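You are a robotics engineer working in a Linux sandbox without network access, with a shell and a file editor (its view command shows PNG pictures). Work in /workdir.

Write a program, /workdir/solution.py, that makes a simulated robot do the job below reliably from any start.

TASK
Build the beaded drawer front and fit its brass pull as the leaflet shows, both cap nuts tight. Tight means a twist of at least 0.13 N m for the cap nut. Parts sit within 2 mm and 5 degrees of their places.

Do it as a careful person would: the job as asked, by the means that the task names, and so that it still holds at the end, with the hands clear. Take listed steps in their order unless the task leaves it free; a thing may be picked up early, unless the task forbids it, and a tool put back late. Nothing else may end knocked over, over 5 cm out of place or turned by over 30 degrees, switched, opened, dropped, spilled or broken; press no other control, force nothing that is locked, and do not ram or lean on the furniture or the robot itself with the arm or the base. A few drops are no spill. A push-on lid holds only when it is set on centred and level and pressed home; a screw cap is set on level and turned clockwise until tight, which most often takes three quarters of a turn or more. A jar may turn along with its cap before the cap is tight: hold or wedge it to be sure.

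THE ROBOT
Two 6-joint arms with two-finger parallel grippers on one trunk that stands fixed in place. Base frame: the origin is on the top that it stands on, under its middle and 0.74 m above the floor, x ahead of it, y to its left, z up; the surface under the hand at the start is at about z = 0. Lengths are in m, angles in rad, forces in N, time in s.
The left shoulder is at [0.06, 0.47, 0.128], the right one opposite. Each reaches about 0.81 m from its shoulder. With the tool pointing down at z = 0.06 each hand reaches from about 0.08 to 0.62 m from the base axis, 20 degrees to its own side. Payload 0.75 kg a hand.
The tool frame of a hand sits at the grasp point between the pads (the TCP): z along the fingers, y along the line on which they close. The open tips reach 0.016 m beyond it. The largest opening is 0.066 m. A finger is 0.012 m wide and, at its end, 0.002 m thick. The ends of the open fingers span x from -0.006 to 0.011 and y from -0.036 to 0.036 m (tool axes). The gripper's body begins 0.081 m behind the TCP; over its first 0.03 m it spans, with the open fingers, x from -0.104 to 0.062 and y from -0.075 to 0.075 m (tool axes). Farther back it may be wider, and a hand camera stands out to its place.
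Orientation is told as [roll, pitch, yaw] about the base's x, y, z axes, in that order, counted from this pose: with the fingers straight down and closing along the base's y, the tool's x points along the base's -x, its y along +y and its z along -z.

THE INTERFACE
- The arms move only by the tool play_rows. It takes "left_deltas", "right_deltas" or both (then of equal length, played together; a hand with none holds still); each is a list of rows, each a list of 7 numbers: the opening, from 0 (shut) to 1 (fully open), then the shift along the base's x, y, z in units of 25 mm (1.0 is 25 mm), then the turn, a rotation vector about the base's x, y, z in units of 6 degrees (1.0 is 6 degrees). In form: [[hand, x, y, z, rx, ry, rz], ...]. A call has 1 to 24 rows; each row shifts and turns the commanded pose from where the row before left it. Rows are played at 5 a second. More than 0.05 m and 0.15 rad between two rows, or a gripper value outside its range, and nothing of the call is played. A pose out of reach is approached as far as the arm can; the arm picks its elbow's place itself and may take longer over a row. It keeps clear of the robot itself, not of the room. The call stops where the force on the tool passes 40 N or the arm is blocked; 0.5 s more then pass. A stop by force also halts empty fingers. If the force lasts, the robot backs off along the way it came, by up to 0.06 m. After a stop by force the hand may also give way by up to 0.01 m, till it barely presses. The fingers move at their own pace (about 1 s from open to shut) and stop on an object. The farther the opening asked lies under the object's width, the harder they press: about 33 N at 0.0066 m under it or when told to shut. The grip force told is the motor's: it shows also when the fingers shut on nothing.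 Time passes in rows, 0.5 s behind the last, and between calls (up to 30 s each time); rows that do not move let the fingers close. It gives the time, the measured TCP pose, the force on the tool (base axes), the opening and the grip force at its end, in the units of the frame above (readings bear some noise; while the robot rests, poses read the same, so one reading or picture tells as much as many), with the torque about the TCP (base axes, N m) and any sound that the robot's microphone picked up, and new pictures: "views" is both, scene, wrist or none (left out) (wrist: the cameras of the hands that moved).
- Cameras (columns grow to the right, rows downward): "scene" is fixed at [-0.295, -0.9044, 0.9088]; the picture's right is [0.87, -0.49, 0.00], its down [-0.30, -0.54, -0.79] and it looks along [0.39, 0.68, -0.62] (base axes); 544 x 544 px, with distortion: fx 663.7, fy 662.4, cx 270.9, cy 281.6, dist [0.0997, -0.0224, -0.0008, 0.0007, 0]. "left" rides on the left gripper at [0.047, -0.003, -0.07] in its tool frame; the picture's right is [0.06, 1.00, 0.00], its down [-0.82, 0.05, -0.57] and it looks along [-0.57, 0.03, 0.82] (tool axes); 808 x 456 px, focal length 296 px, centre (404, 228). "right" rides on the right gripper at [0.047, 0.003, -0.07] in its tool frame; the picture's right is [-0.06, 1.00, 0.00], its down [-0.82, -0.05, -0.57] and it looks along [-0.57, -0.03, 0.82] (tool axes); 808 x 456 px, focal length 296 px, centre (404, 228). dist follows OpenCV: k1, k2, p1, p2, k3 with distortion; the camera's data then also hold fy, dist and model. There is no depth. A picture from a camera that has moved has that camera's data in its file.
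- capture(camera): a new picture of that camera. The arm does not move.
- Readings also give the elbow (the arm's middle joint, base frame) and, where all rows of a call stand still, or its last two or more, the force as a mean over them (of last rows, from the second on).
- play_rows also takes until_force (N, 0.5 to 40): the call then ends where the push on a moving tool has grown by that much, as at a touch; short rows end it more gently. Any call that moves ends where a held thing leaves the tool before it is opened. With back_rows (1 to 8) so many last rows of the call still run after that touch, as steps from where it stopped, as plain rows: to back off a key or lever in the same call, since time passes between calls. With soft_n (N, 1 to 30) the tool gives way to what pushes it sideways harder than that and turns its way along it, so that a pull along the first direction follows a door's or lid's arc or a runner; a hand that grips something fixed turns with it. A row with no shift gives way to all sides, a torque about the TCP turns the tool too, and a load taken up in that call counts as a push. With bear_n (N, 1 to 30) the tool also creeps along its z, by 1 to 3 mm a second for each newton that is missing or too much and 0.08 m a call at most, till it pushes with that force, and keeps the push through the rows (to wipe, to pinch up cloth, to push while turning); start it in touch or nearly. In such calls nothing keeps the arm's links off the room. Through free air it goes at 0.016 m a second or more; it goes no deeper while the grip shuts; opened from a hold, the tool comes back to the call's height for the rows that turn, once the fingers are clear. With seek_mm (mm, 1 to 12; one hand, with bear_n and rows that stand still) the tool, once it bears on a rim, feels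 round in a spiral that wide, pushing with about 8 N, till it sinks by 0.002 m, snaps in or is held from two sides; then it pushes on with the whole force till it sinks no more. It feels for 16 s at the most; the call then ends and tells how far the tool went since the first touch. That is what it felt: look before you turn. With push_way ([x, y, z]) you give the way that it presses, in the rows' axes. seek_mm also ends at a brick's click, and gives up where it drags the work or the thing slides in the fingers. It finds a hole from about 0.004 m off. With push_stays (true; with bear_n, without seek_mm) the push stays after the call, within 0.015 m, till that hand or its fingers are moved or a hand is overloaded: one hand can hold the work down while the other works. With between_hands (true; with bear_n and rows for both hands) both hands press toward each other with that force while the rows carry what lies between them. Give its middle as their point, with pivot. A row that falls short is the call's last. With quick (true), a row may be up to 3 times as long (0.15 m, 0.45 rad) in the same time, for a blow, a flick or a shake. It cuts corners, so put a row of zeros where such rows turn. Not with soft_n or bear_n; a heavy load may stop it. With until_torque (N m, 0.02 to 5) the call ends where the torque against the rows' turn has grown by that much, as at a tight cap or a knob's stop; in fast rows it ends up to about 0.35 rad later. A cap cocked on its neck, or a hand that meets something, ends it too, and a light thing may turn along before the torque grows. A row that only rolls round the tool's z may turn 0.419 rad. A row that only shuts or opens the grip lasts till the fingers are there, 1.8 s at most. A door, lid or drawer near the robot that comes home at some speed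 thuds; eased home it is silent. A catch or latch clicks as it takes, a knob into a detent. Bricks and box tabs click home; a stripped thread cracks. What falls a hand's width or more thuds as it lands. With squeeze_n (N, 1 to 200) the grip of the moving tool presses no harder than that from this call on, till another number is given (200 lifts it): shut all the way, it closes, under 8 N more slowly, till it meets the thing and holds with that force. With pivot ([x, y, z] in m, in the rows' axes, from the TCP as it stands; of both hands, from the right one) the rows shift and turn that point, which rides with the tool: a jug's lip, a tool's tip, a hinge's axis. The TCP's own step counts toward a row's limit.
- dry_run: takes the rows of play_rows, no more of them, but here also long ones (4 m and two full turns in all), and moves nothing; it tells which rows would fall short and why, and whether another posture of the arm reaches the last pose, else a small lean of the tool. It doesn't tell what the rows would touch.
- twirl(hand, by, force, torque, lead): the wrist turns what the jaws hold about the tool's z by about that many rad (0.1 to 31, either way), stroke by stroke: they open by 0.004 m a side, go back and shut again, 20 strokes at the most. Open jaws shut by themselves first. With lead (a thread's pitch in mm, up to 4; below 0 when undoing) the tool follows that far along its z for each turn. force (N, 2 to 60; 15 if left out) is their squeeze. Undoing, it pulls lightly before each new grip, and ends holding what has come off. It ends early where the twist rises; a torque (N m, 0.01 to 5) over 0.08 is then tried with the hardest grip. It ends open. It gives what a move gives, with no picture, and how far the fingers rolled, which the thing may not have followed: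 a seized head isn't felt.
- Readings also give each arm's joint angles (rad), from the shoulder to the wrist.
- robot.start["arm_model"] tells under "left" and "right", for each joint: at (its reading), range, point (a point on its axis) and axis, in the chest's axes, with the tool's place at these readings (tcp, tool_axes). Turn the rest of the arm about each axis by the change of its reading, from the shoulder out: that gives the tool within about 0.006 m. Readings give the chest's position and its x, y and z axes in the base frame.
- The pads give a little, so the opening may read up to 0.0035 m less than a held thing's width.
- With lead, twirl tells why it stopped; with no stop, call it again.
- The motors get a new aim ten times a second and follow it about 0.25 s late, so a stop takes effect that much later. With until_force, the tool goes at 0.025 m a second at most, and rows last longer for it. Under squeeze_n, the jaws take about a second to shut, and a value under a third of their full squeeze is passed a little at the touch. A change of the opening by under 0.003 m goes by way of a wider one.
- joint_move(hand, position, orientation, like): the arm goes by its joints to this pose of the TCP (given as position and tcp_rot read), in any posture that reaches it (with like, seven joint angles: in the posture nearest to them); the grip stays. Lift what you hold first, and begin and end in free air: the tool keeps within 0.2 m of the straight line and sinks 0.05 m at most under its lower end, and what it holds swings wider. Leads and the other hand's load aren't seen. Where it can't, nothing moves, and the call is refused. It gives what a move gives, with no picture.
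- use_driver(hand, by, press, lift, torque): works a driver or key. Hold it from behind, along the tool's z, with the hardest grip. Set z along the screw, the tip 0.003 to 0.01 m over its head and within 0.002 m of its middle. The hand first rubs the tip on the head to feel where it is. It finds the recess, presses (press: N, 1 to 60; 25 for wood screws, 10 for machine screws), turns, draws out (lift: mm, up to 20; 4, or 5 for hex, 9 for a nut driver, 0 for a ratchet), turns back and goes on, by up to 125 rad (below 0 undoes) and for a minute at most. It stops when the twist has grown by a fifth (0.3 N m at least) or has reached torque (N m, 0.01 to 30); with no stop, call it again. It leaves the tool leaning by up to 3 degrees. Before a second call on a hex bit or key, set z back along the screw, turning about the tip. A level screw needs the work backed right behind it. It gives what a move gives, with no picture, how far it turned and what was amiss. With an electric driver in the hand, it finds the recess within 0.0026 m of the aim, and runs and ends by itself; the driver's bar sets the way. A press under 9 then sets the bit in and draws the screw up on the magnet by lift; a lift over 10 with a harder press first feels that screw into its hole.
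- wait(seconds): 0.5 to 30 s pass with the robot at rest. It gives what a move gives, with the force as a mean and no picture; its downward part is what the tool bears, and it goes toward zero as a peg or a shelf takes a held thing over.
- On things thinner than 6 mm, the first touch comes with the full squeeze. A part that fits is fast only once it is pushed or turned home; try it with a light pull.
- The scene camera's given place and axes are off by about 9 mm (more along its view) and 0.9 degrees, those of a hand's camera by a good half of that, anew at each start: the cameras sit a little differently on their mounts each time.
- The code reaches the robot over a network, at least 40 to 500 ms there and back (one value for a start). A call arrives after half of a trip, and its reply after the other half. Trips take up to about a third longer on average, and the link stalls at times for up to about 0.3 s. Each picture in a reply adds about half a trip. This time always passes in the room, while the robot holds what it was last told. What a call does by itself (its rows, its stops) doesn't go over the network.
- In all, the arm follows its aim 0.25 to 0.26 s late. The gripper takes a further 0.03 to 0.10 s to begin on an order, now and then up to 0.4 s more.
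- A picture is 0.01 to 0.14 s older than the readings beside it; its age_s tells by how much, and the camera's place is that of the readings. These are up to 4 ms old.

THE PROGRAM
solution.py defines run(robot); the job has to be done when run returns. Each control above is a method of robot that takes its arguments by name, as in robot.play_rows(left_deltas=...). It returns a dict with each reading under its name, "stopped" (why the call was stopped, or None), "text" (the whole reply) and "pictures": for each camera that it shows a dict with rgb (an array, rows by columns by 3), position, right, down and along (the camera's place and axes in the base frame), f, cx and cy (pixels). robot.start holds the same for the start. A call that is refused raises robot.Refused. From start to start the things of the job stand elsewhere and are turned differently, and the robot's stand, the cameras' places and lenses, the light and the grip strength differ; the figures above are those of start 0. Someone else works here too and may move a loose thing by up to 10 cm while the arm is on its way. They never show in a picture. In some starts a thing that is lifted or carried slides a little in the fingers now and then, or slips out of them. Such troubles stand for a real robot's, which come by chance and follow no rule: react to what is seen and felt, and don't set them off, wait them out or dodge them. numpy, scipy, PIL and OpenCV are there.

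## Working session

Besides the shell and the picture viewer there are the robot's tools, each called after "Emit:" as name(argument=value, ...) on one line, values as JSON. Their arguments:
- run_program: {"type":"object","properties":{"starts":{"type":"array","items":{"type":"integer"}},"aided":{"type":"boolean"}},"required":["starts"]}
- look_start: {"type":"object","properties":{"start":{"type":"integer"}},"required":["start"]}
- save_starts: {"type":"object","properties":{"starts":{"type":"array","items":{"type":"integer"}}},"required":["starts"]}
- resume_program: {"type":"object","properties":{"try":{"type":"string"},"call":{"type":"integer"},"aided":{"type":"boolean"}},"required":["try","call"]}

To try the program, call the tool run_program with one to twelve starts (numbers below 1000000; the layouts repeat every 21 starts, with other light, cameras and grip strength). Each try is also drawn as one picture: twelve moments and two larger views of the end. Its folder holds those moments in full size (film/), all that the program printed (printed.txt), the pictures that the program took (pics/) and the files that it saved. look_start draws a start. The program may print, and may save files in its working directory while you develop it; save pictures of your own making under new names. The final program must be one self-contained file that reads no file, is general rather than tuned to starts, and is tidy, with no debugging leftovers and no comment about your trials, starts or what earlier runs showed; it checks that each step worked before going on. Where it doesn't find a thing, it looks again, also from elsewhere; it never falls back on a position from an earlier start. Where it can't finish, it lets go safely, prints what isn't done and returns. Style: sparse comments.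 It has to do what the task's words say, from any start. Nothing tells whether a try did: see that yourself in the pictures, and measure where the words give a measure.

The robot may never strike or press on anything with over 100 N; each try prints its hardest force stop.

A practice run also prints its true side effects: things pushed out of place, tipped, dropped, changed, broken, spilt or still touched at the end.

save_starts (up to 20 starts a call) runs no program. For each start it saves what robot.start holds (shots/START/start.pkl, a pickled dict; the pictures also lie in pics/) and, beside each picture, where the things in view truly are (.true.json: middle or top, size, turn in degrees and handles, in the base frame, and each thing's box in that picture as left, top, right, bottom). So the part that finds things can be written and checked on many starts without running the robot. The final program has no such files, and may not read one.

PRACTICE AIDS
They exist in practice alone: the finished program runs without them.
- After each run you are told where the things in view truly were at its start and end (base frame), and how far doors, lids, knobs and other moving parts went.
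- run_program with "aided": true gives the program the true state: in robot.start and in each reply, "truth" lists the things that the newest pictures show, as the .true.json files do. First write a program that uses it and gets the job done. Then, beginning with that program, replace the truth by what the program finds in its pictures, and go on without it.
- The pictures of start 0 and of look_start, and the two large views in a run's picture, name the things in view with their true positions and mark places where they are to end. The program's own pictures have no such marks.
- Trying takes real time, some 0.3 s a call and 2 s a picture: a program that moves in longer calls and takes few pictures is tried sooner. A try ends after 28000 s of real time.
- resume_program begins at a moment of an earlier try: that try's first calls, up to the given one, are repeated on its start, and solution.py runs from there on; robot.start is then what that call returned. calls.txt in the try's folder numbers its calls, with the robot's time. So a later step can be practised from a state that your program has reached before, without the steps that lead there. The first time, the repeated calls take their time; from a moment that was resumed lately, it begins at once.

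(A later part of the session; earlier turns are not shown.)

```bash
cd /workdir; cat src/e_arm.py src/f_plan.py
```

```text
# ---------------------------------------------------------------- moving the arms

OPENING = 0.066


class Trouble(Exception):
    """A step did not go as planned."""


class Arm(Linkage):
    """Commands an arm joint by joint, ahead of each joint by its droop and its friction."""

    DROOP = np.array([0, 0.032, 0.038, 0, 0.03, 0])
    FRICTION = np.array([5.5, 11, 8, 0, 0, 5]) * MM
    FINE = [1, 3, 4]

    def __init__(self, belief, side, robot):
        super().__init__(belief, side, robot.start)
        self.robot, self.grip, self.aim = robot, 1.0, self.q
        self.bias = np.zeros(6)

    def lead(self, q, way):
        return q + self.DROOP * self.levers(q) + self.bias + way * self.FRICTION

    def learn(self, way, gain):
        behind = self.aim - self.lead(self.q, way)
        self.bias += np.where(self.FRICTION > 0, gain * (abs(way) > 0.9), 0.3) * np.clip(behind, -8 * MM, 8 * MM)

    def call(self, name, **arguments):
        self.reply = getattr(self.robot, name)(**arguments)
        self.take(self.reply)
        return self.reply

    def jump(self, T):
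        """Goes by the joints through free air; afterwards the commanded pose is known exactly."""
        self.aim = self.lead(self.joints_for(T), 0)
        T = self.chain(self.aim)[0]
        angles = Rotation.from_matrix((T @ DOWN)[:3, :3]).as_euler('xyz')
        self.call('joint_move', hand=self.side, position=T[:3, 3].tolist(), orientation=angles.tolist())

    def play(self, aims, picture=False, **options):
        poses = [self.chain(q)[0] for q in (self.aim, *aims)]
        rows = []
        for A, B in zip(poses, poses[1:]):
            move, swing = (B - A)[:3, 3], rotvec(B @ inv(A))
            count = 1 + int(max(norm(move) / 0.048, norm(swing) / 0.145))
            rows += [[self.grip, *(move / 0.025 / count), *(swing / np.radians(6) / count)]] * count
        for first in range(0, len(rows), 24):
            views = 'wrist' if picture and first + 24 >= len(rows) else 'none'
            batch = {self.side + '_deltas': np.array(rows[first:first + 24]).tolist()}
            self.call('play_rows', views=views, **batch, **options)
            if self.reply['stopped']:
                self.aim = self.lead(self.q, 0)
                raise Trouble(self.reply['stopped'])
        self.aim = aims[-1]

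    def route(self, goals, pace):
        """Joint angles along straight lines of the tool, eased at each goal."""
        path = [self.q]
        for goal in goals:
            q0, q1 = path[-1], self.joints_for(goal)
            a, b = self.chain(q0)[0][:3, 3], self.chain(q1)[0][:3, 3]
            turning = max(abs(q1 - q0)[[0, 5]].sum(), abs(q1 - q0)[3:].max())
            count = int(np.ceil(1.3 * max(norm(b - a) / pace, turning / 0.09, 1)))
            shares = np.arange(1, count + 1) / count
            shares -= 0.3 * np.sin(2 * np.pi * shares) / (2 * np.pi)
            line = [pose(self.chain(q0 + f * (q1 - q0))[0][:3, :3], a + f * (b - a)) for f in shares]
            path += list(np.clip(self.solve(np.array(line)), self.LOW, self.HIGH))

    def glide(self, *goals, pace=0.025, picture=False, free=True):
        path = self.route(goals, pace)
        ways = np.clip(np.diff(path, axis=0) / (0.2 * MM), -1, 1)
        aims = [self.lead(q, way) for q, way in zip(path[1:], ways)]
        self.play(aims + aims[-1:] * picture, picture)
        if free:
            self.learn(ways[-1] * (abs(path[-1] - path[-3]) > 2 * MM), 0.3 if pace > 0.01 else 0.5)

    def settle(self, goal, within=2.5, rounds=4):
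        """Closes in on a pose till no joint with friction is more than so many mrad off."""
        for _ in range(rounds):
            change = self.joints_for(goal) - self.q
            off = (abs(change) > within * MM * np.array([1, 1.5, 1.5, 1, 1, 1])) & (self.FRICTION > 0)
            if not off.any():
                return
            change *= off | (self.FRICTION == 0)
            count = 2 + int(abs(change).max() / 0.02)
            self.play([self.lead(self.q + change * (k + 1) / count, np.sign(change)) for k in range(count)])
            self.learn(np.sign(change), 0.6)

    def creep(self, point, goals, picture=False, **options):
        """Takes a point that rides on the tool through nearby goals, by shoulder and wrist alone."""
        twists = self.chain(self.q)[1][:, self.FINE]
        changes = np.zeros((len(goals), 6))
        changes[:, self.FINE] = np.linalg.solve(twists[:3] + np.cross(twists[3:].T, point).T, (goals - point).T).T
        self.play([self.lead(self.q + c, np.clip(c / MM, -1, 1)) for c in changes], picture, **options)

    def set_grip(self, width, picture=False):
        self.grip = float(np.clip(width / OPENING, 0, 1))
        self.play([self.lead(self.q, 0)] * 2, picture)

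    def facing(self, azimuth, radius, height, tilt=0, roll=0):
        """A tool pose round the shoulder, its angles in degrees and mirrored for the right arm."""
        side = np.sign(self.shoulder[1])
        return (flat(*self.shoulder[:2], height, side * np.radians(azimuth)) @ shift(x=radius)
                @ turn(1, -np.radians(tilt)) @ DOWN @ turn(2, side * np.radians(roll)))

    def within_reach(self, T):
        """The pose, drawn toward the shoulder as far as it has to be."""
        inward = (self.shoulder - T[:3, 3] + self.links[2] * T[:3, 2])[:2]
        tries = np.array([shift(*d * inward / norm(inward)) @ T for d in np.arange(0, 0.2, 0.002)])
        return tries[np.argmax(self.solve(tries)[:, 2] - self.slack(self.q)[2] > self.LOW[2] + 0.04)]


# ---------------------------------------------------------------- choosing grasps and ways

FINGERTIPS = shift(2.6 * MM, 0, 16 * MM)
CARRY = 0.09
# how far under the top the fingertips grip, and the gap that they leave at each side on the way there
GRIPS = {'short frame piece': (9.5, 7), 'long frame piece': (9.5, 7), 'long bead': (9.5, 7), 'short bead': (9.5, 7),
         'foot': (12, 8), 'pull bar': (6.5, 8), 'cap nut': (8.5, 8)}


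def symmetries(kind):
    count = {'foot': 4, 'cap nut': 12}.get(kind, 2)
    return turn(2, np.arange(count) * 2 * np.pi / count)


def opening_for(kind):
    return SHAPES[kind].size[1] + 2 * GRIPS[kind][1] * MM


def grasps(kind):
    """Tool poses in a part's frame, and what each costs."""
    length, _, height = SHAPES[kind].size
    centre = shift(z=FINGERTIPS[2, 3]) if kind == 'cap nut' else FINGERTIPS
    options = [(x * length, np.radians(tilt)) for x in ((0, -0.15, 0.15) if length > 0.05 else (0,))
               for tilt in (0, -10, 10, -20, 20, -30, 30)]
    poses = [shift(x, 0, height - GRIPS[kind][0] * MM + 3 * MM * abs(np.sin(tilt)))
             @ turn(1, tilt) @ DOWN @ inv(centre) for x, tilt in options]
    return np.array(poses), np.array([80 * abs(x) + 4 * tilt ** 2 for x, tilt in options])


def hand_points(opening):
    """Points on the hand, and the room that each should have under it."""
    wedge = finger_shape(opening).solids[0].points
    tips = np.vstack([wedge[:4] + f * (wedge[4:] - wedge[:4]) for f in (0, 0.05, 0.12, 0.25, 0.5, 1)])
    body = np.array(list(itertools.product((-104, -50, 10, 62), (-75, -25, 25, 75), (-81,)))) * MM
    points = np.vstack([tips, tips * (1, -1, 1), body])
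    return points, 0.15 * (FINGERTIPS[2, 3] - points[:, 2])


class Terrain:
    """Heights over the table of all that is not held."""

    def __init__(self, world, without=None):
        self.tops = np.zeros(CELLS[::-1], np.float32)
        solids = [apply(thing.pose, solid.points) for thing in world.things
                  if thing is not without for solid in thing.shape.solids]
        for points in sorted(solids, key=lambda p: p[:, 2].max()):
            cv2.fillConvexPoly(self.tops, footprint(points), points[:, 2].max())
        self.tops = np.maximum(self.tops, world.heights)

    def under(self, points):
        i, j = np.moveaxis(np.rint((points[..., :2] - CORNER) / CELL).astype(int), -1, 0)
        return self.tops[np.clip(j, 0, CELLS[1] - 1), np.clip(i, 0, CELLS[0] - 1)]

    def intrusion(self, points, room):
        return np.maximum(0, (self.under(points) + room - points[..., 2]).max(-1))

    def effort(self, arm, tools, opening, rise=0.022):
        """Cost of working at each of these tool poses; infinite out of reach."""
        leeway = np.minimum(arm.leeway(tools), arm.leeway(shift(z=rise) @ tools))
        cost, ok = np.full(leeway.shape, np.inf), leeway > 0
        points, room = hand_points(opening)
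        depth = self.intrusion(apply(tools[ok], points), room)
        cost[ok] = 6 * np.exp(-leeway[ok] / 0.13) + 2 * np.sqrt(depth / MM)
        return cost

    def spots(self, world, kind):
        """Level places between the arms where a part can be set down, and what each costs."""
        front, (length, width, _) = world.front.pose, SHAPES[kind].size
        grid = np.array([front @ shift(x, y) for x in np.arange(-0.4, 0.4, 0.01) for y in np.arange(-0.4, 0.4, 0.01)])
        grid = grid[(abs(grid[:, 1, 3]) < 0.2) & (abs(grid[:, 0, 3] - 0.3) < 0.2)]
        spots = (grid[:, None] @ turn(2, np.radians(np.arange(0, 180, 15)))).reshape(-1, 4, 4)
        along = np.linspace(-0.5, 0.5, 3 + int(length / 0.008)) * (length + 0.016)
        across = np.linspace(-0.5, 0.5, 3 + int(width / 0.008)) * (width + 0.016)
        heights = self.under(apply(spots, np.array(list(itertools.product(along, across, (0,))))))
        spots[:, 2, 3] = heights.max(1)
        level = (heights > spots[:, 2:3, 3] - 2 * MM).mean(1)
        known = (spots[:, 2, 3] < 2 * MM) | (abs(spots[:, 2, 3] - 0.026) < 2 * MM)
        keep = np.flatnonzero((level > 0.85) & known)
        cost = 10 * (1 - level) + 2 * (spots[:, 2, 3] < 0.02)
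        keep = np.random.default_rng(0).permutation(keep)
        keep = keep[np.argsort(cost[keep].round(1), kind='stable')[:2500 // len(symmetries(kind)) * 2]]
        return spots[keep], cost[keep]

    def way(self, arm, goal, load):
        """Poses to pass on the way to a goal so that the hand and its load stay clear."""
        points, room = hand_points(OPENING)
        if load:
            outline = np.linspace(load.shape.corners[:4], load.shape.corners[4:], 9).reshape(-1, 3)
            points, room = np.vstack([points, apply(load.local, outline)]), np.r_[room, np.zeros(len(outline))]
        middle = arm.true_pose((arm.q + arm.joints_for(goal)) / 2)
        inward = (arm.shoulder - middle[:3, 3])[:2]
        options = [(0, [goal])] + [(0.02 * (pull + rise), [shift(*pull * inward / norm(inward), rise) @ middle, goal])
                                   for pull, rise in ((0.07, 0.03), (0.14, 0.03), (0.1, 0.09))]

        def cost(option):
            tools = np.array([arm.true_pose(q) for q in arm.route(option[1], 0.04)])
            return option[0] + self.intrusion(apply(tools, points), room + 0.012).max()
        return min(options, key=cost)[1]


class Planner:
    """Finds the cheapest way to bring a part to its place, directly or by way of a spot on which it rests."""

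    RELAY = 4

    def __init__(self, world, arms, part, target):
        self.world, self.arms, self.part, self.target = world, arms, part, target
        self.terrain = Terrain(world, part)
        self.grasps, self.costs = grasps(part.kind)
        self.turns = symmetries(part.kind)

    def efforts(self, arm, poses, grasps):
        """Costs by pose, symmetry and grasp."""
        tools = (poses[:, None] @ self.turns)[:, :, None] @ grasps
        return self.terrain.effort(arm, tools, opening_for(self.part.kind))

    def finish(self, arm, grasps):
        tools = (shift(z=0.008) @ self.target @ self.turns)[:, None] @ grasps
        cost = self.terrain.effort(arm, tools, self.part.shape.size[1], 0.04 if self.part.kind == 'foot' else 0.014)
        if self.part.kind == 'cap nut':
            cost[:, grasps[:, 2, 2] > -0.995] = np.inf
        return cost

    def onward(self):
        """Spots, and the cost of finishing from each."""
        spots, cost = self.terrain.spots(self.world, self.part.kind)
        best = np.full(len(spots), np.inf)
        for arm in self.arms:
            rest = self.finish(arm, self.grasps).min(0) + self.costs
            ok = np.isfinite(rest)
            if ok.any():
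                best = np.minimum(best, (self.efforts(arm, spots, self.grasps[ok]).min(1) + rest[ok]).min(1))
        ok = np.isfinite(best)
        return spots[ok], (best + cost + self.RELAY)[ok]

    def pick(self):
        """The cheapest first step: its cost, the arm, the part's symmetry and the grasp."""
        starts = np.array([self.efforts(arm, self.part.pose[None], self.grasps)[0] + self.costs for arm in self.arms])
        rests = np.array([self.finish(arm, self.grasps).min(0) for arm in self.arms])
        if (starts + rests[:, None]).min() > self.RELAY + 2:
            spots, onward = self.onward()
            for k, arm in enumerate(self.arms):
                ok = np.isfinite(starts[k]).any(0)
                if ok.any() and len(spots):
                    relay = (self.efforts(arm, spots, self.grasps[ok]).min(1) + onward[:, None]).min(0)
                    rests[k, ok] = np.minimum(rests[k, ok], relay)
        total = starts + rests[:, None]
        k, s, g = np.unravel_index(total.argmin(), total.shape)
        return total.min(), self.arms[k], self.turns[s], self.grasps[g]

    def put(self, arm):
        """Where the held part goes next: the pose, and whether that is its place."""
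        grasp = inv(self.part.local)[None]
        direct = self.finish(arm, grasp)[:, 0]
        if direct.min() > self.RELAY + 2:
            spots, onward = self.onward()
            total = self.efforts(arm, spots, grasp)[..., 0] + onward[:, None]
            if len(spots) and total.min() < direct.min():
                k, s = np.unravel_index(total.argmin(), total.shape)
                return spots[k] @ self.turns[s], False
            if np.isinf(direct.min()):
                raise Trouble('no place within reach')
        return self.target @ self.turns[direct.argmin()], True
```

```bash
cd /workdir; cat src/g_job.py; cat dev/tail.py dev/r1.py dev/r2.py dev/mk.sh dev/nt.sh dev/show.py dev/off.py tmp/t6.py
```

```text
# ---------------------------------------------------------------- the job

# the leaflet's steps: part, its places on the drawer front (x, y in mm), its height there,
# its turn in degrees, and the height at which it first meets its dowels, groove or stud
STEPS = [('short frame piece', [(-130, 0), (130, 0)], 12, 90, 26),
         ('long frame piece', [(0, -70), (0, 70)], 12, 0, 26),
         ('long bead', [(0, -45), (0, 45)], 12, 0, 26),
         ('short bead', [(-105, 0), (105, 0)], 12, 90, 26),
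         ('foot', [(-48, 0), (48, 0)], 26, 0, 62),
         ('pull bar', [(0, 0)], 46, 0, 62),
         ('cap nut', [(-48, 0), (48, 0)], 54, 0, 62)]
SURVEY = [(-15, 0.2, 0.27), (-72, 0.2, 0.27), (-78, 0.34, 0.28), (-72, 0.47, 0.27, 12), (-55, 0.5, 0.22, 10, 75),
          (-55, 0.5, 0.22, 10, -75), (-48, 0.47, 0.27, 12), (-45, 0.34, 0.28), (-20, 0.47, 0.27, 12), (-10, 0.34, 0.28)]
PARKED = (0, 0.22, 0.26)


def spiral(radius, count=12):
    angles = np.arange(count) * 2 * np.pi / 5.3
    return radius * np.sqrt(np.linspace(0.25, 1, count))[:, None] * np.c_[np.cos(angles), np.sin(angles), 0 * angles]


def FINGERTIPS_INV(part):
    return inv(part.local) @ FINGERTIPS


class Job:
    def __init__(self, robot):
        self.world = World()
        self.arms = [Arm(self.world.belief, side, robot) for side in ('left', 'right')]
        self.active, self.last_seen = None, {}
        for arm in self.arms:
            arm.reply = robot.start
            self.world.open_view(arm)

    def load(self, arm):
        return next((thing for thing in self.world.things if thing.parent is arm), None)

    def use(self, arm):
        if self.active not in (None, arm):
            self.travel(self.active, self.active.facing(*PARKED), picture=False)
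        self.active = arm

    def raised(self, arm, tool):
        """The tool pose at carrying height."""
        load = self.load(arm)
        lowest = (tool @ FINGERTIPS)[2, 3]
        if load:
            lowest = min(lowest, apply(tool @ load.local, load.shape.corners)[:, 2].min())
        return arm.within_reach(shift(z=max(0, CARRY - lowest)) @ tool)

    def travel(self, arm, goal, picture=True):
        start = self.raised(arm, arm.pose)
        if start[2, 3] > arm.pose[2, 3] + 0.01:
            arm.glide(start, pace=0.02)
        load = self.load(arm)
        arm.glide(*Terrain(self.world, load).way(arm, goal, load), picture=picture)

    def survey(self):
        world, views = self.world, []
        for arm in self.arms:
            self.use(arm)
            arm.grip, own = 0, []
            for outlook in SURVEY:
                self.travel(arm, arm.facing(*outlook))
                own.append(world.open_view(arm))
            world.calibrate(own)
            views += own
        world.discover(views)

    def lose(self, part):
        self.last_seen[part.kind] = part.pose[:3, 3]
        self.world.remove(part)
        raise Trouble('the %s is not where it was' % part.kind)

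    def look_around(self, point):
        arm = min(self.arms, key=lambda arm: norm(arm.shoulder - point) - 0.1 * (arm is self.active))
        self.use(arm)
        x, y = (point - arm.shoulder)[:2]
        azimuth, radius = np.degrees(np.arctan2(y, x)) * np.sign(arm.shoulder[1]), np.hypot(x, y)
        arm.grip, views = 0, []
        for aside, back, roll in ((0, 0.1, 0), (6, 0.02, 60), (-6, 0.02, -60)):
            reach = max(0.2, radius - back)
            self.travel(arm, arm.facing(azimuth + aside, min(reach, 0.5), 0.22, 200 * max(0, reach - 0.5), roll))
            views.append(self.world.open_view(arm))
            self.world.follow(views[-1], self.world.front)
        return views

    def search(self, kind):
        world = self.world
        if kind in self.last_seen:
            world.discover(self.look_around(self.last_seen.pop(kind)))
        if not any(thing.kind == kind for thing in world.things):
            self.survey()
        for t in world.things:
            if t.kind == kind: note('  found', t.kind, t.pose[:3, 3] * 1e3, '%.2f' % t.strength)

    def recover(self):
        """Lifts the hand clear after a mishap, and checks that it still holds its load."""
        arm = self.active
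        part = self.load(arm)
        arm.play([arm.lead(arm.q, 0)] * 2)
        if part and arm.width < part.shape.size[1] - 4 * MM:
            self.last_seen[part.kind] = part.pose[:3, 3]
            self.world.remove(part)
        arm.glide(arm.within_reach(shift(z=0.02) @ arm.pose), pace=0.008)
        arm.glide(self.raised(arm, arm.pose))
        arm.jump(arm.pose)

    # ------------------------------------------------------------ taking and letting go

    def pick(self, arm, part, grasp):
        world = self.world
        self.use(arm)
        arm.grip = 1
        self.travel(arm, self.raised(arm, part.pose @ grasp))
        part.loosen(2, 2, 1, 3, 3, 20)
        for height in (GRIPS[part.kind][0] * MM + 0.012, 0):
            view = world.open_view(arm)
            world.follow(view, world.front)
            if not world.follow(view, part, 3).good:
                self.lose(part)
            arm.grip = opening_for(part.kind) / OPENING
            arm.glide(arm.within_reach(shift(z=height) @ part.pose @ grasp), pace=0.012 if height else 0.006,
                      picture=bool(height))
        arm.settle(part.pose @ grasp, 2)
        arm.set_grip(0)
        if not -4 * MM < arm.width - part.shape.size[1] < 1.5 * MM:
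            arm.set_grip(opening_for(part.kind))
            raise Trouble('the grip missed the %s' % part.kind)
        part.loosen(1, 3, 0.7, 30, 15, 40)
        part.attach(arm)
        T, H = world.belief.relative(part, arm)
        world.belief.observe(H[1::2], offset(inv(T) @ inv(grasp))[1::2], np.array([0.3, 20, 10]) * MM)
        self.grasped = FINGERTIPS_INV(part)
        note('  grasp', offset(inv(grasp @ FINGERTIPS) @ self.grasped) * 1e3)
        arm.glide(arm.within_reach(shift(z=0.022) @ arm.pose), pace=0.008)

    def release(self, arm, part, parent, gap):
        arm.set_grip(part.shape.size[1] + 2 * gap)
        part.attach(parent)
        part.loosen(3 if part.kind == 'long bead' else 1, 1, 3, 30, 30, 20)
        arm.glide(arm.within_reach(shift(z=0.024) @ arm.pose), pace=0.008)
        arm.grip = 1
        arm.glide(self.raised(arm, arm.pose), pace=0.015, picture=True)
        view = self.world.open_view(arm)
        self.world.follow(view, self.world.front)
        return self.world.follow(view, part, 3)

    # ------------------------------------------------------------ setting down

    def slacken(self, arm, part, slide, swing):
        """Allows for a slide between the fingertips and a swing about them, in mm and mrad."""
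        A = adjoint(inv(part.local) @ FINGERTIPS)
        self.world.belief.loosen(part.index, A @ spread(slide, 0.05, slide, 3, swing, 2) @ A.T)

    def look_down(self, arm, part, slide):
        """Measures the held part and the drawer front in one picture."""
        world = self.world
        self.slacken(arm, part, slide, 10 * slide)
        view = world.open_view(arm)
        held, front = world.follow(view, part, 3), world.follow(view, world.front, 3)
        if not held.good:
            held = world.follow(view, part, 6)
        if slide > 1 or not (held.good and front.good): note('  look', '%.2f %.2f' % (held.support, front.support), offset(inv(self.grasped) @ FINGERTIPS_INV(part)) * 1e3)
        return held.good, front.good

    def lay_down(self, arm, part, spot):
        def tool(height):
            return shift(z=height) @ spot @ inv(part.local)
        self.travel(arm, self.raised(arm, tool(0)))
        self.look_down(arm, part, 2)
        arm.glide(arm.within_reach(tool(0.02)), pace=0.015, picture=True)
        self.look_down(arm, part, 0.5)
        arm.glide(tool(0.004), pace=0.005)
        arm.settle(tool(0.004), 4)
        here = part.pose[:3, 3]
        arm.creep(here, np.linspace(here, np.r_[here[:2], spot[2, 3] - 0.004], 5))
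        self.release(arm, part, None, 0.006)

    def insert(self, arm, part, place, rim):
        world = self.world

        def goal(height):
            return world.front.pose @ shift(z=height - place[2, 3]) @ place

        def tool(height):
            return goal(height) @ inv(part.local)

        def height():
            return (inv(world.front.pose) @ part.pose)[2, 3]

        def seat():
            """How low the part can go; on a bead the fingertips may meet the frame first."""
            tips = apply(inv(world.front.pose) @ arm.pose, hand_points(0)[0][:4])[:, 2].min()
            return max(place[2, 3], height() - tips + 0.027) if 'bead' in part.kind else place[2, 3]

        def touch_down():
            for above in (0.011, 0.004):
                arm.glide(arm.within_reach(tool(rim + above)), pace=0.008, picture=True)
                self.look_down(arm, part, 0.3)
            arm.settle(tool(rim + 0.003), 2)
            note('  hover', offset(inv(goal(rim + 0.003)) @ part.pose) * 1e3, 'sd', np.sqrt(np.diag((lambda H: H @ world.belief.P @ H.T)(world.belief.relative(part, world.front)[1]))) * 1e3)
            arm.creep(part.pose[:3, 3], np.array([goal(rim + z * MM)[:3, 3] for z in (3, 2, 0.5, -1, -2.5, -4)]))
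            note('  first', offset(inv(goal(rim)) @ part.pose) * 1e3)

        def sink():
            """Pushes on while the part yields, and feels round where it does not."""
            last, radii = rim, [2, 3, 4]
            while height() > seat() + 1.5 * MM:
                now = height()
                if now < last - 1.8 * MM:
                    arm.glide(tool(max(seat() - 0.004, now - 0.022)), pace=0.005, free=False)
                elif radii and not (part.kind == 'long bead' and now < rim - 0.004 and len(radii) < 3):
                    arm.creep(part.pose[:3, 3], goal(now - 0.004)[:3, 3] + spiral(radii.pop(0) * MM))
                else:
                    return False
                last = now
                note('  push ', offset(inv(goal(seat())) @ part.pose) * 1e3, len(radii))
            return True

        self.travel(arm, self.raised(arm, tool(rim + 0.02)))
        if not all(self.look_down(arm, part, 3)):
            raise Trouble('lost sight')
        for attempt in range(4):
            touch_down()
            if part.kind == 'cap nut':
                return self.screw(arm, part)
            if sink():
                break
            if part.kind == 'long bead' and height() < rim - 0.004:
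                self.measure_askew(arm, part, (place[2, 3], rim))
            self.slacken(arm, part, 0.3, 20)
            arm.glide(arm.within_reach(shift(z=rim + 0.012 - height()) @ arm.pose), pace=0.006)
        else:
            raise Trouble('the %s does not go in' % part.kind)
        fit = self.release(arm, part, world.front, 0.0025 if rim < 0.03 else 0.005)
        note('  placed', fit.good, '%.2f' % fit.support, offset(inv(place) @ part.local) * 1e3)

    def measure_askew(self, arm, part, levels):
        """A bead with one end in the groove and one on the frame shows how far along it is held."""
        belief = self.world.belief
        part.loosen(6, 0, 0, 0, 0, 0)
        self.slacken(arm, part, 0.5, 60)
        self.world.front.loosen(1, 1, 0, 0, 0, 5)
        arm.play([arm.aim], True)
        self.look_down(arm, part, 0.1)
        T, H = belief.relative(part, self.world.front)
        ends = np.array([-0.5, 0.5]) * part.shape.size[0] * np.sign(T[2, 0])
        note('  askew', T[:3, 3] * 1e3, '%.0f' % (T[2, 0] * 1e3))
        belief.observe(H[2] - ends[:, None] * H[4], levels - T[2, 3] - ends * T[2, 0], [0.4 * MM] * 2)
        T, H = belief.relative(part, self.world.front)
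        note('  askew', T[:3, 3] * 1e3, '%.0f' % (T[2, 0] * 1e3))

    def screw(self, arm, part):
        for _ in range(4):
            reply = arm.call('twirl', hand=arm.side, by=20, force=15, torque=0.2, lead=1.0)
            note('  twirl', arm.pose[2, 3] * 1e3, reply['stopped'], reply['text'][-400:])
            if reply['stopped']:
                break
        arm.aim = arm.lead(arm.q, 0)
        fit = self.release(arm, part, self.world.front, 0.005)
        note('  placed', fit.good, offset(part.local) * 1e3)

    # ------------------------------------------------------------ the steps

    def choose(self, kind, places):
        """The part and the place to go on with, and how to take the part."""
        parts = [thing for thing in self.world.things if thing.kind == kind]
        if not parts:
            raise Trouble('no %s found' % kind)
        plans = {(i, j): Planner(self.world, self.arms, part, self.world.front.pose @ place).pick()
                 for i, part in enumerate(parts) for j, place in enumerate(places)}

        def total(pair):
            own = min(plans[pair][0], 100)
            return own + 0.9 * min(plans.get((1 - pair[0], 1 - pair[1]), (0,))[0], 100)
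        i, j = min(plans, key=total)
        return parts[i], j, plans[i, j]

    def advance(self, kind, places, rim):
        """Takes a part one move nearer to one of these places."""
        world = self.world
        if not self.load(self.active):
            if not any(thing.kind == kind for thing in world.things) or kind in self.last_seen:
                self.search(kind)
            part, self.turn, (cost, arm, symmetry, grasp) = self.choose(kind, places)
            note(arm.robot.n, 'pick', kind, arm.side, 'cost %.1f' % cost, part.pose[:3, 3] * 1e3, 'tilt %.0f' % np.degrees(np.arcsin(grasp[0, 2])), 'x %.0f' % ((grasp @ FINGERTIPS)[0, 3] * 1e3))
            if np.isinf(cost):
                raise Trouble('the %s is out of reach' % kind)
            part.relabel(symmetry)
            self.pick(arm, part, grasp)
        arm, part = self.active, self.load(self.active)
        goal, final = Planner(world, self.arms, part, world.front.pose @ places[self.turn]).put(arm)
        note(arm.robot.n, '  put', final, goal[:3, 3] * 1e3, 'w %.1f' % (arm.width * 1e3))
        if not final:
            return self.lay_down(arm, part, goal)
        place = inv(world.front.pose) @ goal
        self.insert(arm, part, place, rim)
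        miss = offset(inv(place) @ part.local)
        world.merge(part, place @ flat(*np.clip(miss[:2], -0.6 * MM, 0.6 * MM), 0, miss[5] * (kind == 'foot')))
        places.pop(self.turn)

    def work(self):
        while self.steps:
            kind, places, rim = self.steps[0]
            troubles = 0
            while places:
                checkpoint(self)
                try:
                    self.advance(kind, places, rim)
                except Trouble as trouble:
                    note(self.active.robot.n, 'TROUBLE', trouble)
                    troubles += 1
                    if troubles > 3:
                        raise
                    self.recover()
            self.steps.pop(0)

    def begin(self):
        self.steps = [(kind, [flat(x * MM, y * MM, z * MM, np.radians(yaw)) for x, y in places], rim * MM)
                      for kind, places, z, yaw, rim in STEPS]
        for arm in self.arms:
            arm.jump(arm.facing(*PARKED))
        self.survey()


import pickle as _pk, time as _tm, os as _os, copy as _copy, traceback as _tb
class Rec:
    def __init__(s,r,n=0):
        s._r=r; s.start=r.start; s.Refused=r.Refused; s._f=open('log.pk','wb'); s.n=n; s._put('start',{},r.start); s.n=n
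    def _put(s,name,kw,out):
        o=dict(out); o['pictures']={h:{**{k:v for k,v in p.items() if k!='rgb'},'png':cv2.imencode('.png',p['rgb'],[cv2.IMWRITE_PNG_COMPRESSION,1])[1]} for h,p in out.get('pictures',{}).items()}
        _pk.dump(dict(name=name,kw=kw,out=o,n=s.n),s._f); s._f.flush(); s.t=out['t']
    def __getattr__(s,name):
        def f(**kw):
            out=getattr(s._r,name)(**kw); s.n+=1; s._put(name,kw,out); out['n']=s.n
            if out.get('stopped'): note(s.n,'   STOP',name,out['stopped'])
            return out
        return f
_lf=None
def note(*a):
    global _lf
    _lf=_lf or open('notes.txt','w')
    with np.printoptions(precision=1,suppress=True,linewidth=200): print(*a,file=_lf,flush=True)
_KL=('Job','World','Belief','Thing','Arm','Shape','Solid','Place')
class _P(_pk.Pickler):
    def persistent_id(s,o):
        if isinstance(o,Rec): return 'robot'
        if isinstance(o,type) and o.__name__ in _KL: return o.__name__
        if isinstance(o,dict) and 'pictures' in o: return 'reply'
def _load(f,robot):
    class U(_pk.Unpickler):
        def persistent_load(s,k): return robot if k=='robot' else robot.start if k=='reply' else globals()[k]
    return U(open(f,'rb')).load()
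def checkpoint(job):
    r=job.arms[0].robot
    _os.makedirs('ck',exist_ok=True)
    with open('ck/%d_%.2f.pk'%(r.n,r.t),'wb') as f: _P(f).dump(job)
    note(r.n,'t %.0f cpu %.0f'%(r.t,_tm.process_time()),'-----')
_fl=None
_follow=World.follow
def _follow2(self,view,thing,*a,**k):
    global _fl
    T,H=self.belief.relative(thing,view.arm.camera); S=H@self.belief.P@H.T+JITTER; scene=self.scene(view,thing)
    fit=_follow(self,view,thing,*a,**k)
    _fl=_fl or open('fits.pk','wb')
    raw=lambda sh:([(s.points.astype(np.float32),s.stuff) for s in sh.solids],sh.rims)
    nm=lambda sh:next((k for k,v in SHAPES.items() if v is sh),None) or raw(sh)
    if fit.seen: _pk.dump(dict(n=view.reply.get('n',0),side=view.arm.side,kind=thing.kind,held=thing.parent is view.arm,shape=nm(thing.shape),T=T,S=S,scene=[(nm(s),U) for s,U in scene],step=fit.step,seen=fit.seen,support=fit.support,strength=fit.strength,good=fit.good,width=view.arm.width,mount=view.arm.camera.local,pose=view.pose),_fl); _fl.flush()
    return fit
World.follow=_follow2
def _job(robot):
    import glob
    if robot.start['t']>0:
        S=_os.getcwd().split('start')[-1].split('_')[0]
        c=[(abs(float(f.split('_')[-1][:-3])-robot.start['t']),-_os.path.getmtime(f),f) for f in glob.glob('/workdir/runs/*_start%s/ck/*.pk'%S)]
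        f=min(c,key=lambda x:(round(x[0],1),x[1]))[2]
        rec=Rec(robot,int(f.split('/')[-1].split('_')[0])); note('resume',f,robot.start['t'])
        job=_load(f,rec)
        for t in job.world.things: t.shape=Shape(t.shape.solids,t.shape.rims/MM) if t.kind==FRONT else SHAPES[t.kind]
        return job
    job=Job(Rec(robot)); job.begin()
    for t in job.world.things: note(t.kind,t.pose[:3,3]*1e3,'%.2f'%getattr(t,'strength',0))
    return job
def truth(job,arm,*names):
    arm.play([arm.aim],True)
    T=arm.reply.get('truth') or []
    T=T['things'] if isinstance(T,dict) else T
    df=next(t for t in T if t['name']=='drawer front'); B=inv(flat(*df['centre'][:2],0,np.radians(df['yaw'])))
    note('  TRUE',*[(t['name'][:7],(apply(B,t['centre'])*1e3).round(1).tolist(),round(float(wrap(t['yaw']-df['yaw'],180)),1),t.get('tilt'),t.get('foot_top_z')) for t in T if t['name'] in names and norm(apply(B,t['centre'])[:2])<.14])
def run(robot):
    job=_job(robot)
    try: job.work()
    except Exception as e:
        note(_tb.format_exc()); print('FAIL',repr(e)[:100])
def run(robot):
    job=_job(robot); W=job.world
    kind,places,rim=job.steps[0]
    part,j,(c,arm,sym,g)=job.choose(kind,places); part.relabel(sym); job.pick(arm,part,g)
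    goal,final=Planner(W,job.arms,part,W.front.pose@places[j]).put(arm); place=inv(W.front.pose)@goal
    tool=lambda h,x=0,t=0: W.front.pose@shift(z=h-.012)@place@shift(x=x)@turn(1,t)@inv(part.local)
    def st(): note(offset(inv(W.front.pose@place)@part.pose)*1e3,arm.reply['right_ft_force']); truth(job,arm,'long bead')
    job.travel(arm,job.raised(arm,tool(.05))); job.look_down(arm,part,.5); st()
    arm.glide(tool(.034,-.004,.04),pace=.008,picture=True); job.look_down(arm,part,.3); arm.settle(tool(.034,-.004,.04),2); st()
    for h,x,t in[(.018,-.004,.04),(.015,-.002,.03),(.014,.002,.02),(.014,.005,.02),(.008,.003,0),(0,.002,0),(-.01,.002,0)]:
        arm.glide(tool(h,x,t),pace=.002,free=False); st()
    job.release(arm,part,W.front,.0025); st()
#!/bin/bash
cd /workdir; cat src/[a-z]_*.py dev/tail.py "$@" > solution.py; python -m py_compile solution.py && wc -l solution.py
#!/bin/bash
# notes of the newest run of a start, from call $2 on, $3 lines
r=$(ls -d /workdir/runs/*_start$1 | tail -1)
awk -v a=${2:-0} '/^[0-9]+ /{if($1>=a)p=1} p' $r/notes.txt | grep -v '^  File\|^    ' | sed 's/  */ /g; s/\[ /[/g; s/frame piece/fr/' | cut -c1-${4:-150} | head -${3:-60}
exec(open('/workdir/dev/off.py').read())
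run=getrun(sys.argv[1]); L=loadpk(run,False); F=loadfits(run)
opt=dict(a.split('=') for a in sys.argv[2:] if '=' in a); want=[]
for a in sys.argv[2:]:
    if '=' not in a: want+=list(range(int(a.split('-')[0]),int(a.split('-')[-1])+1))
ims=[]; sc=float(opt.get('s',.6)); x0,x1,y0,y1=map(int,opt.get('c','0,808,0,456').split(','))
for n in sorted({f['n'] for f in F}&set(want)):
    fs=[f for f in F if f['n']==n]; v=viewof(L,fs[0]); z=max(1,sc); img=cv2.resize(v.rgb[...,::-1],None,fx=z,fy=z,interpolation=cv2.INTER_CUBIC); txt=str(n)
    for f in fs:
        if 'raw' not in opt: overlay(v,v.rgb,[(mkshape(f['shape']),f['T']@expand(f['step']))],[(mkshape(s),U) for s,U in f['scene']],z,(0,255,0) if f['good'] else (0,0,255),img)
        txt+=' %s %.0f/%.2f'%(''.join(w[0] for w in f['kind'].split()),f['seen'],f['support'])
    img=img[int(y0*z):int(y1*z),int(x0*z):int(x1*z)].copy()
    cv2.putText(img,txt,(5,img.shape[0]-8),0,.8,(255,255,0),2); ims.append(img)
mont(ims,min(len(ims),int(opt.get('n',3))),'/workdir/tmp/a.png',min(1,sc))
import sys,pickle,glob,time,json
for f in sorted(glob.glob('/workdir/src/[a-y]_*.py')): exec(compile(open(f).read(),f,'exec'))
sys.path.insert(0,'/workdir/tmp')
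from mont import mont
from lay import lay
np.set_printoptions(linewidth=200,suppress=True,precision=1)
def loadlog(run):
    L=pickle.load(open(run+'/log.pkl','rb'))
    for e in L:
        for p in e['out'].get('pictures',{}).values():
            if 'png' in p: p['rgb']=cv2.imdecode(p['png'],1)
    return L
def overlay(view,rgb,items,scene=None,scale=1,col=(0,255,0),img=None):
    if img is None: img=cv2.resize(rgb[...,::-1],None,fx=scale,fy=scale,interpolation=cv2.INTER_CUBIC)
    for k,(sh,T) in enumerate(items):
        e=view.edge_points(sh,T,[x for j,x in enumerate(items) if j!=k]+(scene or []))
        for (u,v),st in zip((view.project(apply(T,e[0]))+.5)*scale-.5,e[4]):
            if 0<=u<img.shape[1]-2 and 0<=v<img.shape[0]-2:
                u,v=int(round(u)),int(round(v)); img[v:v+2,u:u+2]=col if st else (255,0,255)
    return img
def loadpk(run,pics=True):
    f=open(run+'/log.pk','rb');L=[]
    while True:
        try: e=pickle.load(f)
        except Exception: return L
        if pics:
            for p in e['out'].get('pictures',{}).values(): p['rgb']=cv2.imdecode(p.pop('png'),1)
        L.append(e)
def plot(X,out='tmp/a.png',w=1400,h=170):
    ims=[]
    for Y in X:
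        Y=np.array(Y);im=np.full((h,w,3),255,np.uint8);lo,hi=Y.min(),Y.max();sc=(h-20)/(hi-lo+1e-9)
        for g in np.arange(np.ceil(lo/5)*5,hi,5): cv2.line(im,(0,int(h-10-(g-lo)*sc)),(w,int(h-10-(g-lo)*sc)),(225,225,225))
        for y,c in zip(Y.T,[(255,0,0),(0,0,255),(0,160,0),(0,0,0)]):
            cv2.polylines(im,[np.int32(np.c_[np.arange(len(y))*(w-1)/len(y),h-10-(y-lo)*sc])],False,c,1,cv2.LINE_AA)
        cv2.putText(im,'%.0f..%.0f'%(lo,hi),(5,15),0,.5,(0,0,0));im[-1]=0;ims.append(im)
    cv2.imwrite(out,np.vstack(ims))
def loadfits(run):
    f=open(run+'/fits.pk','rb');F=[]
    while True:
        try: F.append(pickle.load(f))
        except Exception: return F
def mkshape(x):
    return SHAPES[x] if isinstance(x,str) else Shape([Solid(p,s) for p,s in x[0]],x[1]/MM)
def getrun(k):
    return sorted(glob.glob('/workdir/runs/*%s'%k if '_' in k else '/workdir/runs/*_start%s'%k))[-1]
def viewof(L,f):
    e=next(e for e in L if e['n']==f['n'] and f['side'] in e['out']['pictures']); p=dict(e['out']['pictures'][f['side']])
    if 'rgb' not in p: p['rgb']=cv2.imdecode(p['png'],1)
    v=View(p); v.hide_fingers(finger_shape(f['width']),inv(f['mount'])); v.rgb=p['rgb']; v.pose=f['pose']; return v
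def overlay(view,rgb,items,scene=None,scale=1,col=(0,255,0),img=None):
    if img is None: img=cv2.resize(rgb[...,::-1],None,fx=scale,fy=scale,interpolation=cv2.INTER_CUBIC)
    for k,(sh,T) in enumerate(items):
        e=view.edge_points(sh,T,[x for j,x in enumerate(items) if j!=k]+(scene or []))
        if not len(e[0]): continue
        px=view.project(apply(T,e[0])); s,h=view.profiles(px,e[1],e[2],2)
        for (u,v),st,ok,hid in zip((px+.5)*scale-.5,e[4],s[:,1:-1].max(1)>.35,h.any(1)):
            if not hid and 0<=u<img.shape[1]-2 and 0<=v<img.shape[0]-2:
                u,v=int(round(u)),int(round(v)); img[v:v+2,u:u+2]=((0,255,0) if st else (255,255,0)) if ok else ((0,0,255) if st else (255,0,255))
    return img
import sys,os
exec(open('/workdir/dev/off.py').read())
NM={'pull foot':'foot'}
class R: pass
def setup(run):
    """calibrated survey views of a run (cached poses)"""
    L=loadpk(run,False); cache=run+'/cal.pk'; E=[e for e in L[1:] if e['out'].get('pictures')][:20]
    for e in [L[0]]+E:
        for p in e['out']['pictures'].values(): p['rgb']=cv2.imdecode(p['png'],1)
    if not os.path.exists(cache):
        W=World(); r=R(); r.start=L[0]['out']; arms={h:Arm(W.belief,h,r) for h in('left','right')}; V=[]
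        for h,a in arms.items():
            a.reply=r.start; W.open_view(a); own=[]
            for e in E:
                if h in e['out']['pictures']: a.take(e['out']);a.reply=e['out']; own.append(W.open_view(a))
            assert W.calibrate(own); V+=own
        pickle.dump((W.front.pose,[(v.pose,v.hidden,v.buried) for v in V]),open(cache,'wb'))
    F,C=pickle.load(open(cache,'rb')); W=World(); W.front=W.add(FRONT,F,1); V=[]
    for e,c in zip(E,C):
        p=list(e['out']['pictures'].values())[0]; v=View(p); v.pose,v.hidden,v.buried=c; v.rgb=p['rgb']; V.append(v)
    tr=[(NM.get(x['name'],x['name']),np.array(x['centre']),np.radians(x['yaw'])) for x in lay(int(run.split('start')[1])%21) if NM.get(x['name'],x['name']) in NEEDED]
    return W,V,tr
AB={'short frame piece':'SF','long frame piece':'LF','long bead':'LB','short bead':'SB','foot':'ft','pull bar':'bar','cap nut':'nut'}
def match(tr,kind,T):
    c=apply(T,(0,0,SHAPES[kind].size[2]/2)); d=[norm(t[1]-c) if t[0]==kind else 9 for t in tr]; m=int(np.argmin(d)); return (m if d[m]<.022 else None),d[m]
def test(run):
    W,V,tr=setup(run); _OFFERS.clear(); t=time.time(); W.discover(V); t=time.time()-t
    best={}; false=[]
    for s,T,k in _OFFERS:
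        m,d=match(tr,k,T)
        if m is not None: best[m]=max(best.get(m,0),s)
        elif all(norm(x[1][:2]-T[:2,3])>.03 for x in tr): false.append((s,AB[k],int(T[0,3]*1e3),int(T[1,3]*1e3)))
    got=[match(tr,th.kind,th.pose) for th in W.things[1:]]
    wrong=['%s(%.0f,%.0f)%.2f'%(AB[th.kind],*th.pose[:2,3]*1e3,th.strength) for th,g in zip(W.things[1:],got) if g[0] is None]
    miss=['%s(%.0f,%.0f)%.2f'%(AB[x[0]],*x[1][:2]*1e3,best.get(j,0)) for j,x in enumerate(tr) if j not in [g[0] for g in got]]
    low=sorted((s,AB[tr[m][0]]) for m,s in best.items())[:3]
    print(run.split('start')[1],'%.0fs n%d'%(t,len(_OFFERS)),'err%.0f'%(1e3*max(g[1] for g in got if g[0] is not None)),'low',*['%s%.2f'%(k,s) for s,k in low],'| false',*['%s%.2f(%d,%d)'%(k,s,x,y) for s,k,x,y in sorted(false)[::-1][:2]],'| WRONG'*bool(wrong),*wrong,'| MISS'*bool(miss),*miss,flush=True)
    return W,V,tr
if sys.argv[0].endswith('t6.py'):
    runs=sorted(glob.glob('runs/007*')+glob.glob('runs/*_surv*')) if len(sys.argv)<2 else [r for a in sys.argv[1:] for r in glob.glob('runs/007_start'+a)+glob.glob('runs/*_surv_start'+a)]
    import multiprocessing as mp
    def job(r): test(r)
    with mp.Pool(2) as p: p.map(job,runs,1)
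```

View /workdir/start0/pics/000_scene.png

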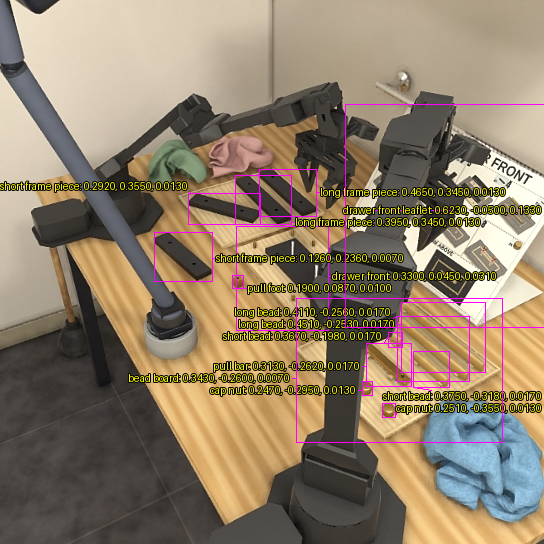

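```bash
cd /workdir; dev/mk.sh dev/r1.py; ls runs | tail -30; ls runs/010_start8/ck runs/010_start15/ck
```

```text
1523 solution.py
006_start10
006_start12
006_start14
006_start15
006_start17
006_start18
006_start19
006_start20
006_start4
006_start5
006_start8
007_start1
007_start12
007_start14
007_start15
007_start17
007_start18
007_start19
007_start20
007_start4
007_start8
008_start1
009_start17
009_start8
010_start15
010_start17
010_start8
011_start17
012_start17
013_start17
runs/010_start15/ck:
122_292.10.pk
174_397.20.pk
213_461.10.pk
247_520.20.pk
27_87.20.pk
43_138.40.pk
66_179.50.pk
99_248.80.pk

runs/010_start8/ck:
126_291.70.pk
173_384.30.pk
209_445.40.pk
244_506.30.pk
27_86.60.pk
52_144.60.pk
70_179.00.pk
86_211.90.pk
```

Emit:
resume_program(try="010_start8", call=126)

```text
start 8: the program ran to its end; ended at 715 s after 217 calls; force stops 0; side effects: none; picture: runs/014_start8/film.png
truly, at the start (base frame, m): drawer front middle [0.356, 0.052, 0.031], turned -91.0 degrees; short frame piece middle [0.255, 0.345, 0.013], turned -90.0 degrees; long frame piece middle [0.059, 0.215, 0.007], turned 38.0 degrees; long bead middle [0.459, -0.264, 0.017], turned -90.0 degrees; short bead middle [0.378, -0.204, 0.017], turned -90.0 degrees; pull foot middle [0.195, 0.182, 0.01], turned 149.0 degrees; short frame piece middle [0.363, 0.358, 0.013], turned 89.0 degrees; long frame piece middle [0.465, 0.345, 0.013], turned -90.0 degrees; long bead middle [0.419, -0.264, 0.017], turned -90.0 degrees; short bead middle [0.379, -0.324, 0.017], turned -90.0 degrees; pull foot middle [0.489, -0.112, 0.01], turned 124.0 degrees; pull bar middle [0.321, -0.265, 0.017], turned -90.0 degrees; cap nut middle [0.253, -0.293, 0.013], turned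 -90.0 degrees; cap nut middle [0.253, -0.353, 0.013], turned -90.0 degrees; bead board middle [0.351, -0.265, 0.007], turned -90.0 degrees; blue pyjama top middle [0.324, -0.5, 0.029]
truly, at the end (base frame, m): drawer front middle [0.357, 0.053, 0.031], turned -90.0 degrees; short frame piece middle [0.356, -0.077, 0.019], turned 180.0 degrees; long frame piece middle [0.428, 0.052, 0.019], turned -90.0 degrees; long bead middle [0.312, 0.052, 0.023], turned -90.0 degrees; short bead middle [0.357, -0.052, 0.023], turned 0.0 degrees; pull foot middle [0.358, 0.101, 0.036], turned -1.0 degrees; short frame piece middle [0.358, 0.183, 0.019], turned 180.0 degrees; long frame piece middle [0.287, 0.054, 0.019], turned -90.0 degrees; long bead middle [0.403, 0.053, 0.023], turned 90.0 degrees; short bead middle [0.358, 0.157, 0.023], turned 0.0 degrees; pull foot middle [0.357, 0.005, 0.036], turned 179.0 degrees; pull bar middle [0.358, 0.054, 0.05], turned 90.0 degrees; cap nut middle [0.253, -0.293, 0.013], turned -90.0 degrees; cap nut middle [0.233, -0.343, 0.013], turned -92.0 degrees; bead board middle [0.351, -0.265, 0.007], turned -90.0 degrees; blue pyjama top middle [0.324, -0.5, 0.029]
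FAIL Trouble('the grip missed the cap nut')
```

```bash
cd /workdir; dev/nt.sh 8 0 170 170
```

```text
126 t 291 cpu 1 -----
126 pick long bead right cost 0.4 [464.1 -256.6 5.8] tilt -10 x 0
 grasp [-1.2 0. 1.7 1.4 -1.6 0.2]
134 put True [309.7 55.3 12.1] w 8.0
 look 0.98 0.99 [0.2 0.1 0.3 2.2 -5.4 -0.9]
 hover [-0.4 -0.6 -0.1 -2.1 1. 1.9] sd [3.1 0.3 1.6 13.2 12.3 1.6]
 first [-0.3 0.2 -1.8 0.1 -1.9 3. ]
 push [-0.8 0.5 -0.2 -0.1 -0.7 0.9] 3
 placed True 0.79 [-2.5 -0. 6. -4.1 25.3 -1.2]
147 t 338 cpu 2 -----
147 pick long bead right cost 1.0 [422.1 -259.6 7.8] tilt -20 x 0
 grasp [0.6 -0. -0.6 -0.7 1.8 -0.7]
158 put True [399.7 55.8 12.3] w 7.7
 look 0.97 0.97 [-0.2 0.1 1.1 3.2 -6. -0.6]
 hover [-0.6 1.1 1.7 1.7 5.4 -1.3] sd [3. 0.3 2.1 13.2 13.2 1.5]
 first [-1.2 1.6 0.3 -0.2 5.3 -3.3]
 push [0.4 1.1 5.8 -3. -5. -2.1] 2
 push [-0.7 1.5 3.1 8.3 7.3 -3.4] 2
 push [-0.8 1.5 3.1 8.1 9.1 -1.3] 2
 askew [1.8 -46.2 19.8] -98
 askew [5.5 -46.2 19.4] -65
 hover [0.5 0.4 -0.8 4.2 -2.5 0.7] sd [0.8 0.4 0.6 14.3 6.5 1.9]
 first [-0.2 0.2 -1.5 2.4 -2.6 -0.4]
 push [1.1 1.4 2.6 5. -9.4 -0.6] 2
 push [-0.4 0.8 -0.2 4. 1.5 0.7] 2
 placed True 1.00 [-1.1 0.8 3.7 3.9 24.5 1.5]
183 t 407 cpu 3 -----
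183 pick short bead right cost 0.1 [382. -199.4 5.6] tilt 0 x 0
 grasp [-0.2 -0. 0.5 -0.1 0.9 -0.1]
192 put True [355. -50.3 12.3] w 7.8
 look 0.84 0.92 [-0. 0.1 0.8 -1.8 -10.4 -4.2]
 hover [1.1 -1.2 -0.2 -2.3 -1.6 -0.6] sd [0.2 0.2 0.3 6.2 3.5 1.6]
 first [0.1 -0.3 -4.7 9.9 -4.5 0.3]
 push [-0.2 -0.8 -0.1 0.1 0.2 0.3] 3
 placed True 0.93 [-3.6 0.2 4.3 20.3 -9.4 -5.7]
202 t 448 cpu 5 -----
202 pick short bead right cost 4.3 [385.2 -319.7 4.7] tilt 0 x 0
 grasp [0.1 0. 0.2 0.5 -0.9 0.1]
209 put False [285.1 4.2 26.2] w 7.9
 look 0.99 0.97 [-0. 0.1 0.3 2.7 0.7 -0.5]
217 t 478 cpu 7 -----
217 pick short bead left cost 0.1 [285.2 5.4 23.8] tilt 0 x 0
 grasp [0.2 0. -0.4 1. 2.7 0.2]
229 put True [354.3 159.5 12.2] w 7.7
 look 0.92 0.95 [0.1 -0. 0.2 4. -6.2 1.2]
 hover [-0.5 0.8 -1.5 1.6 5.2 1.5] sd [0.2 0.3 0.3 9.1 3.9 1.9]
 first [0.1 -0.4 -1.2 -3.6 5.1 -0.6]
 push [1.9 1.2 5.1 7.5 3.6 -3.1] 2
 push [0.1 0.1 -1.1 3.9 1.2 -2.1] 2
 placed True 0.98 [0.4 -0.1 4. -17.3 -3.2 2.3]
241 t 523 cpu 8 -----
241 pick foot left cost 0.2 [187. 181. 1.5] tilt 0 x 0
 grasp [0.2 0. -0.1 -0.7 0.1 0.1]
247 put True [354.7 102.6 26.3] w 15.3
 look 1.00 0.80 [0.8 -0.1 -1.5 -1.7 -5.7 1.5]
 hover [-0.9 0.6 0.3 1.3 3.5 -1. ] sd [0.3 0.2 0.5 6.6 6.4 7.6]
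 first [0.5 -0.2 -4.6 -9.1 -7.1 -1.6]
 push [0.5 -0.8 8.6 -0.4 -0.3 -1. ] 3
 push [0.6 -0.9 -2. 1.4 2. -0.7] 3
 placed True 0.95 [0.5 -0.9 -1.6 -32.1 -15.5 5.1]
260 t 559 cpu 9 -----
260 pick foot right cost 0.4 [485. -108.4 3.9] tilt 10 x 0
 grasp [1.1 -0. 0.7 0.1 2.9 0.1]
267 put True [355.4 7. 26.3] w 14.6
 look 1.00 0.95 [0.2 0.1 -0.2 -2.1 -17.5 1.5]
 hover [-0.3 1.6 -0.2 3.7 2.6 1.7] sd [0.4 0.2 0.5 6.9 8. 8.6]
 first [0.1 -0.3 -3.3 -0.6 6.9 -0.5]
 push [0.7 0.3 12.5 -1.5 -2.8 -2.9] 3
 push [0.5 0.1 -1.1 -1.2 -3. -2.8] 3
 placed True 0.98 [0.3 0.3 -0.5 -7.7 -23.1 -2.8]
278 t 600 cpu 10 -----
278 pick pull bar right cost 0.7 [325.2 -261.2 12.2] tilt -20 x 0
 grasp [0.1 -0. -0.1 -0.7 -1.1 -0.2]
284 put True [355.1 55.1 46.3] w 15.5
 look 1.00 1.00 [0.3 0.1 0.2 2.7 -6.3 -0. ]
 hover [-0.4 -0.4 -2.2 -0.9 0.4 -1.9] sd [0.3 0.3 0.3 14.2 7. 1.9]
 first [-0.5 0.7 -0. 2.7 2.6 -0.9]
 push [-0.4 0.5 13.5 3.1 -2.4 1. ] 2
 push [-0.5 0.9 0.3 7.2 3. 2. ] 2
 placed True 1.00 [-0.6 0.5 0.5 4.3 13.8 2. ]
300 t 640 cpu 11 -----
300 pick cap nut right cost 1.0 [258.3 -351. 7.3] tilt 0 x -3
310 TROUBLE the grip missed the cap nut
314 t 665 cpu 11 -----
314 pick cap nut right cost 1.0 [256.3 -353.9 13.2] tilt 0 x -3
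320 TROUBLE the grip missed the cap nut
324 t 678 cpu 12 -----
324 pick cap nut right cost 1.0 [256.1 -354.2 13.9] tilt 0 x -3
325 TROUBLE the cap nut is not where it was
329 t 683 cpu 12 -----
 found cap nut [257.2 -290.6 7.6] 0.88
 found cap nut [248.6 -343.9 9. ] 0.91
333 pick cap nut right cost 1.0 [248.6 -343.9 9. ] tilt 0 x -3
343 TROUBLE the grip missed the cap nut
Traceback (most recent call last):
<run_path>.Trouble: the grip missed the cap nut
```

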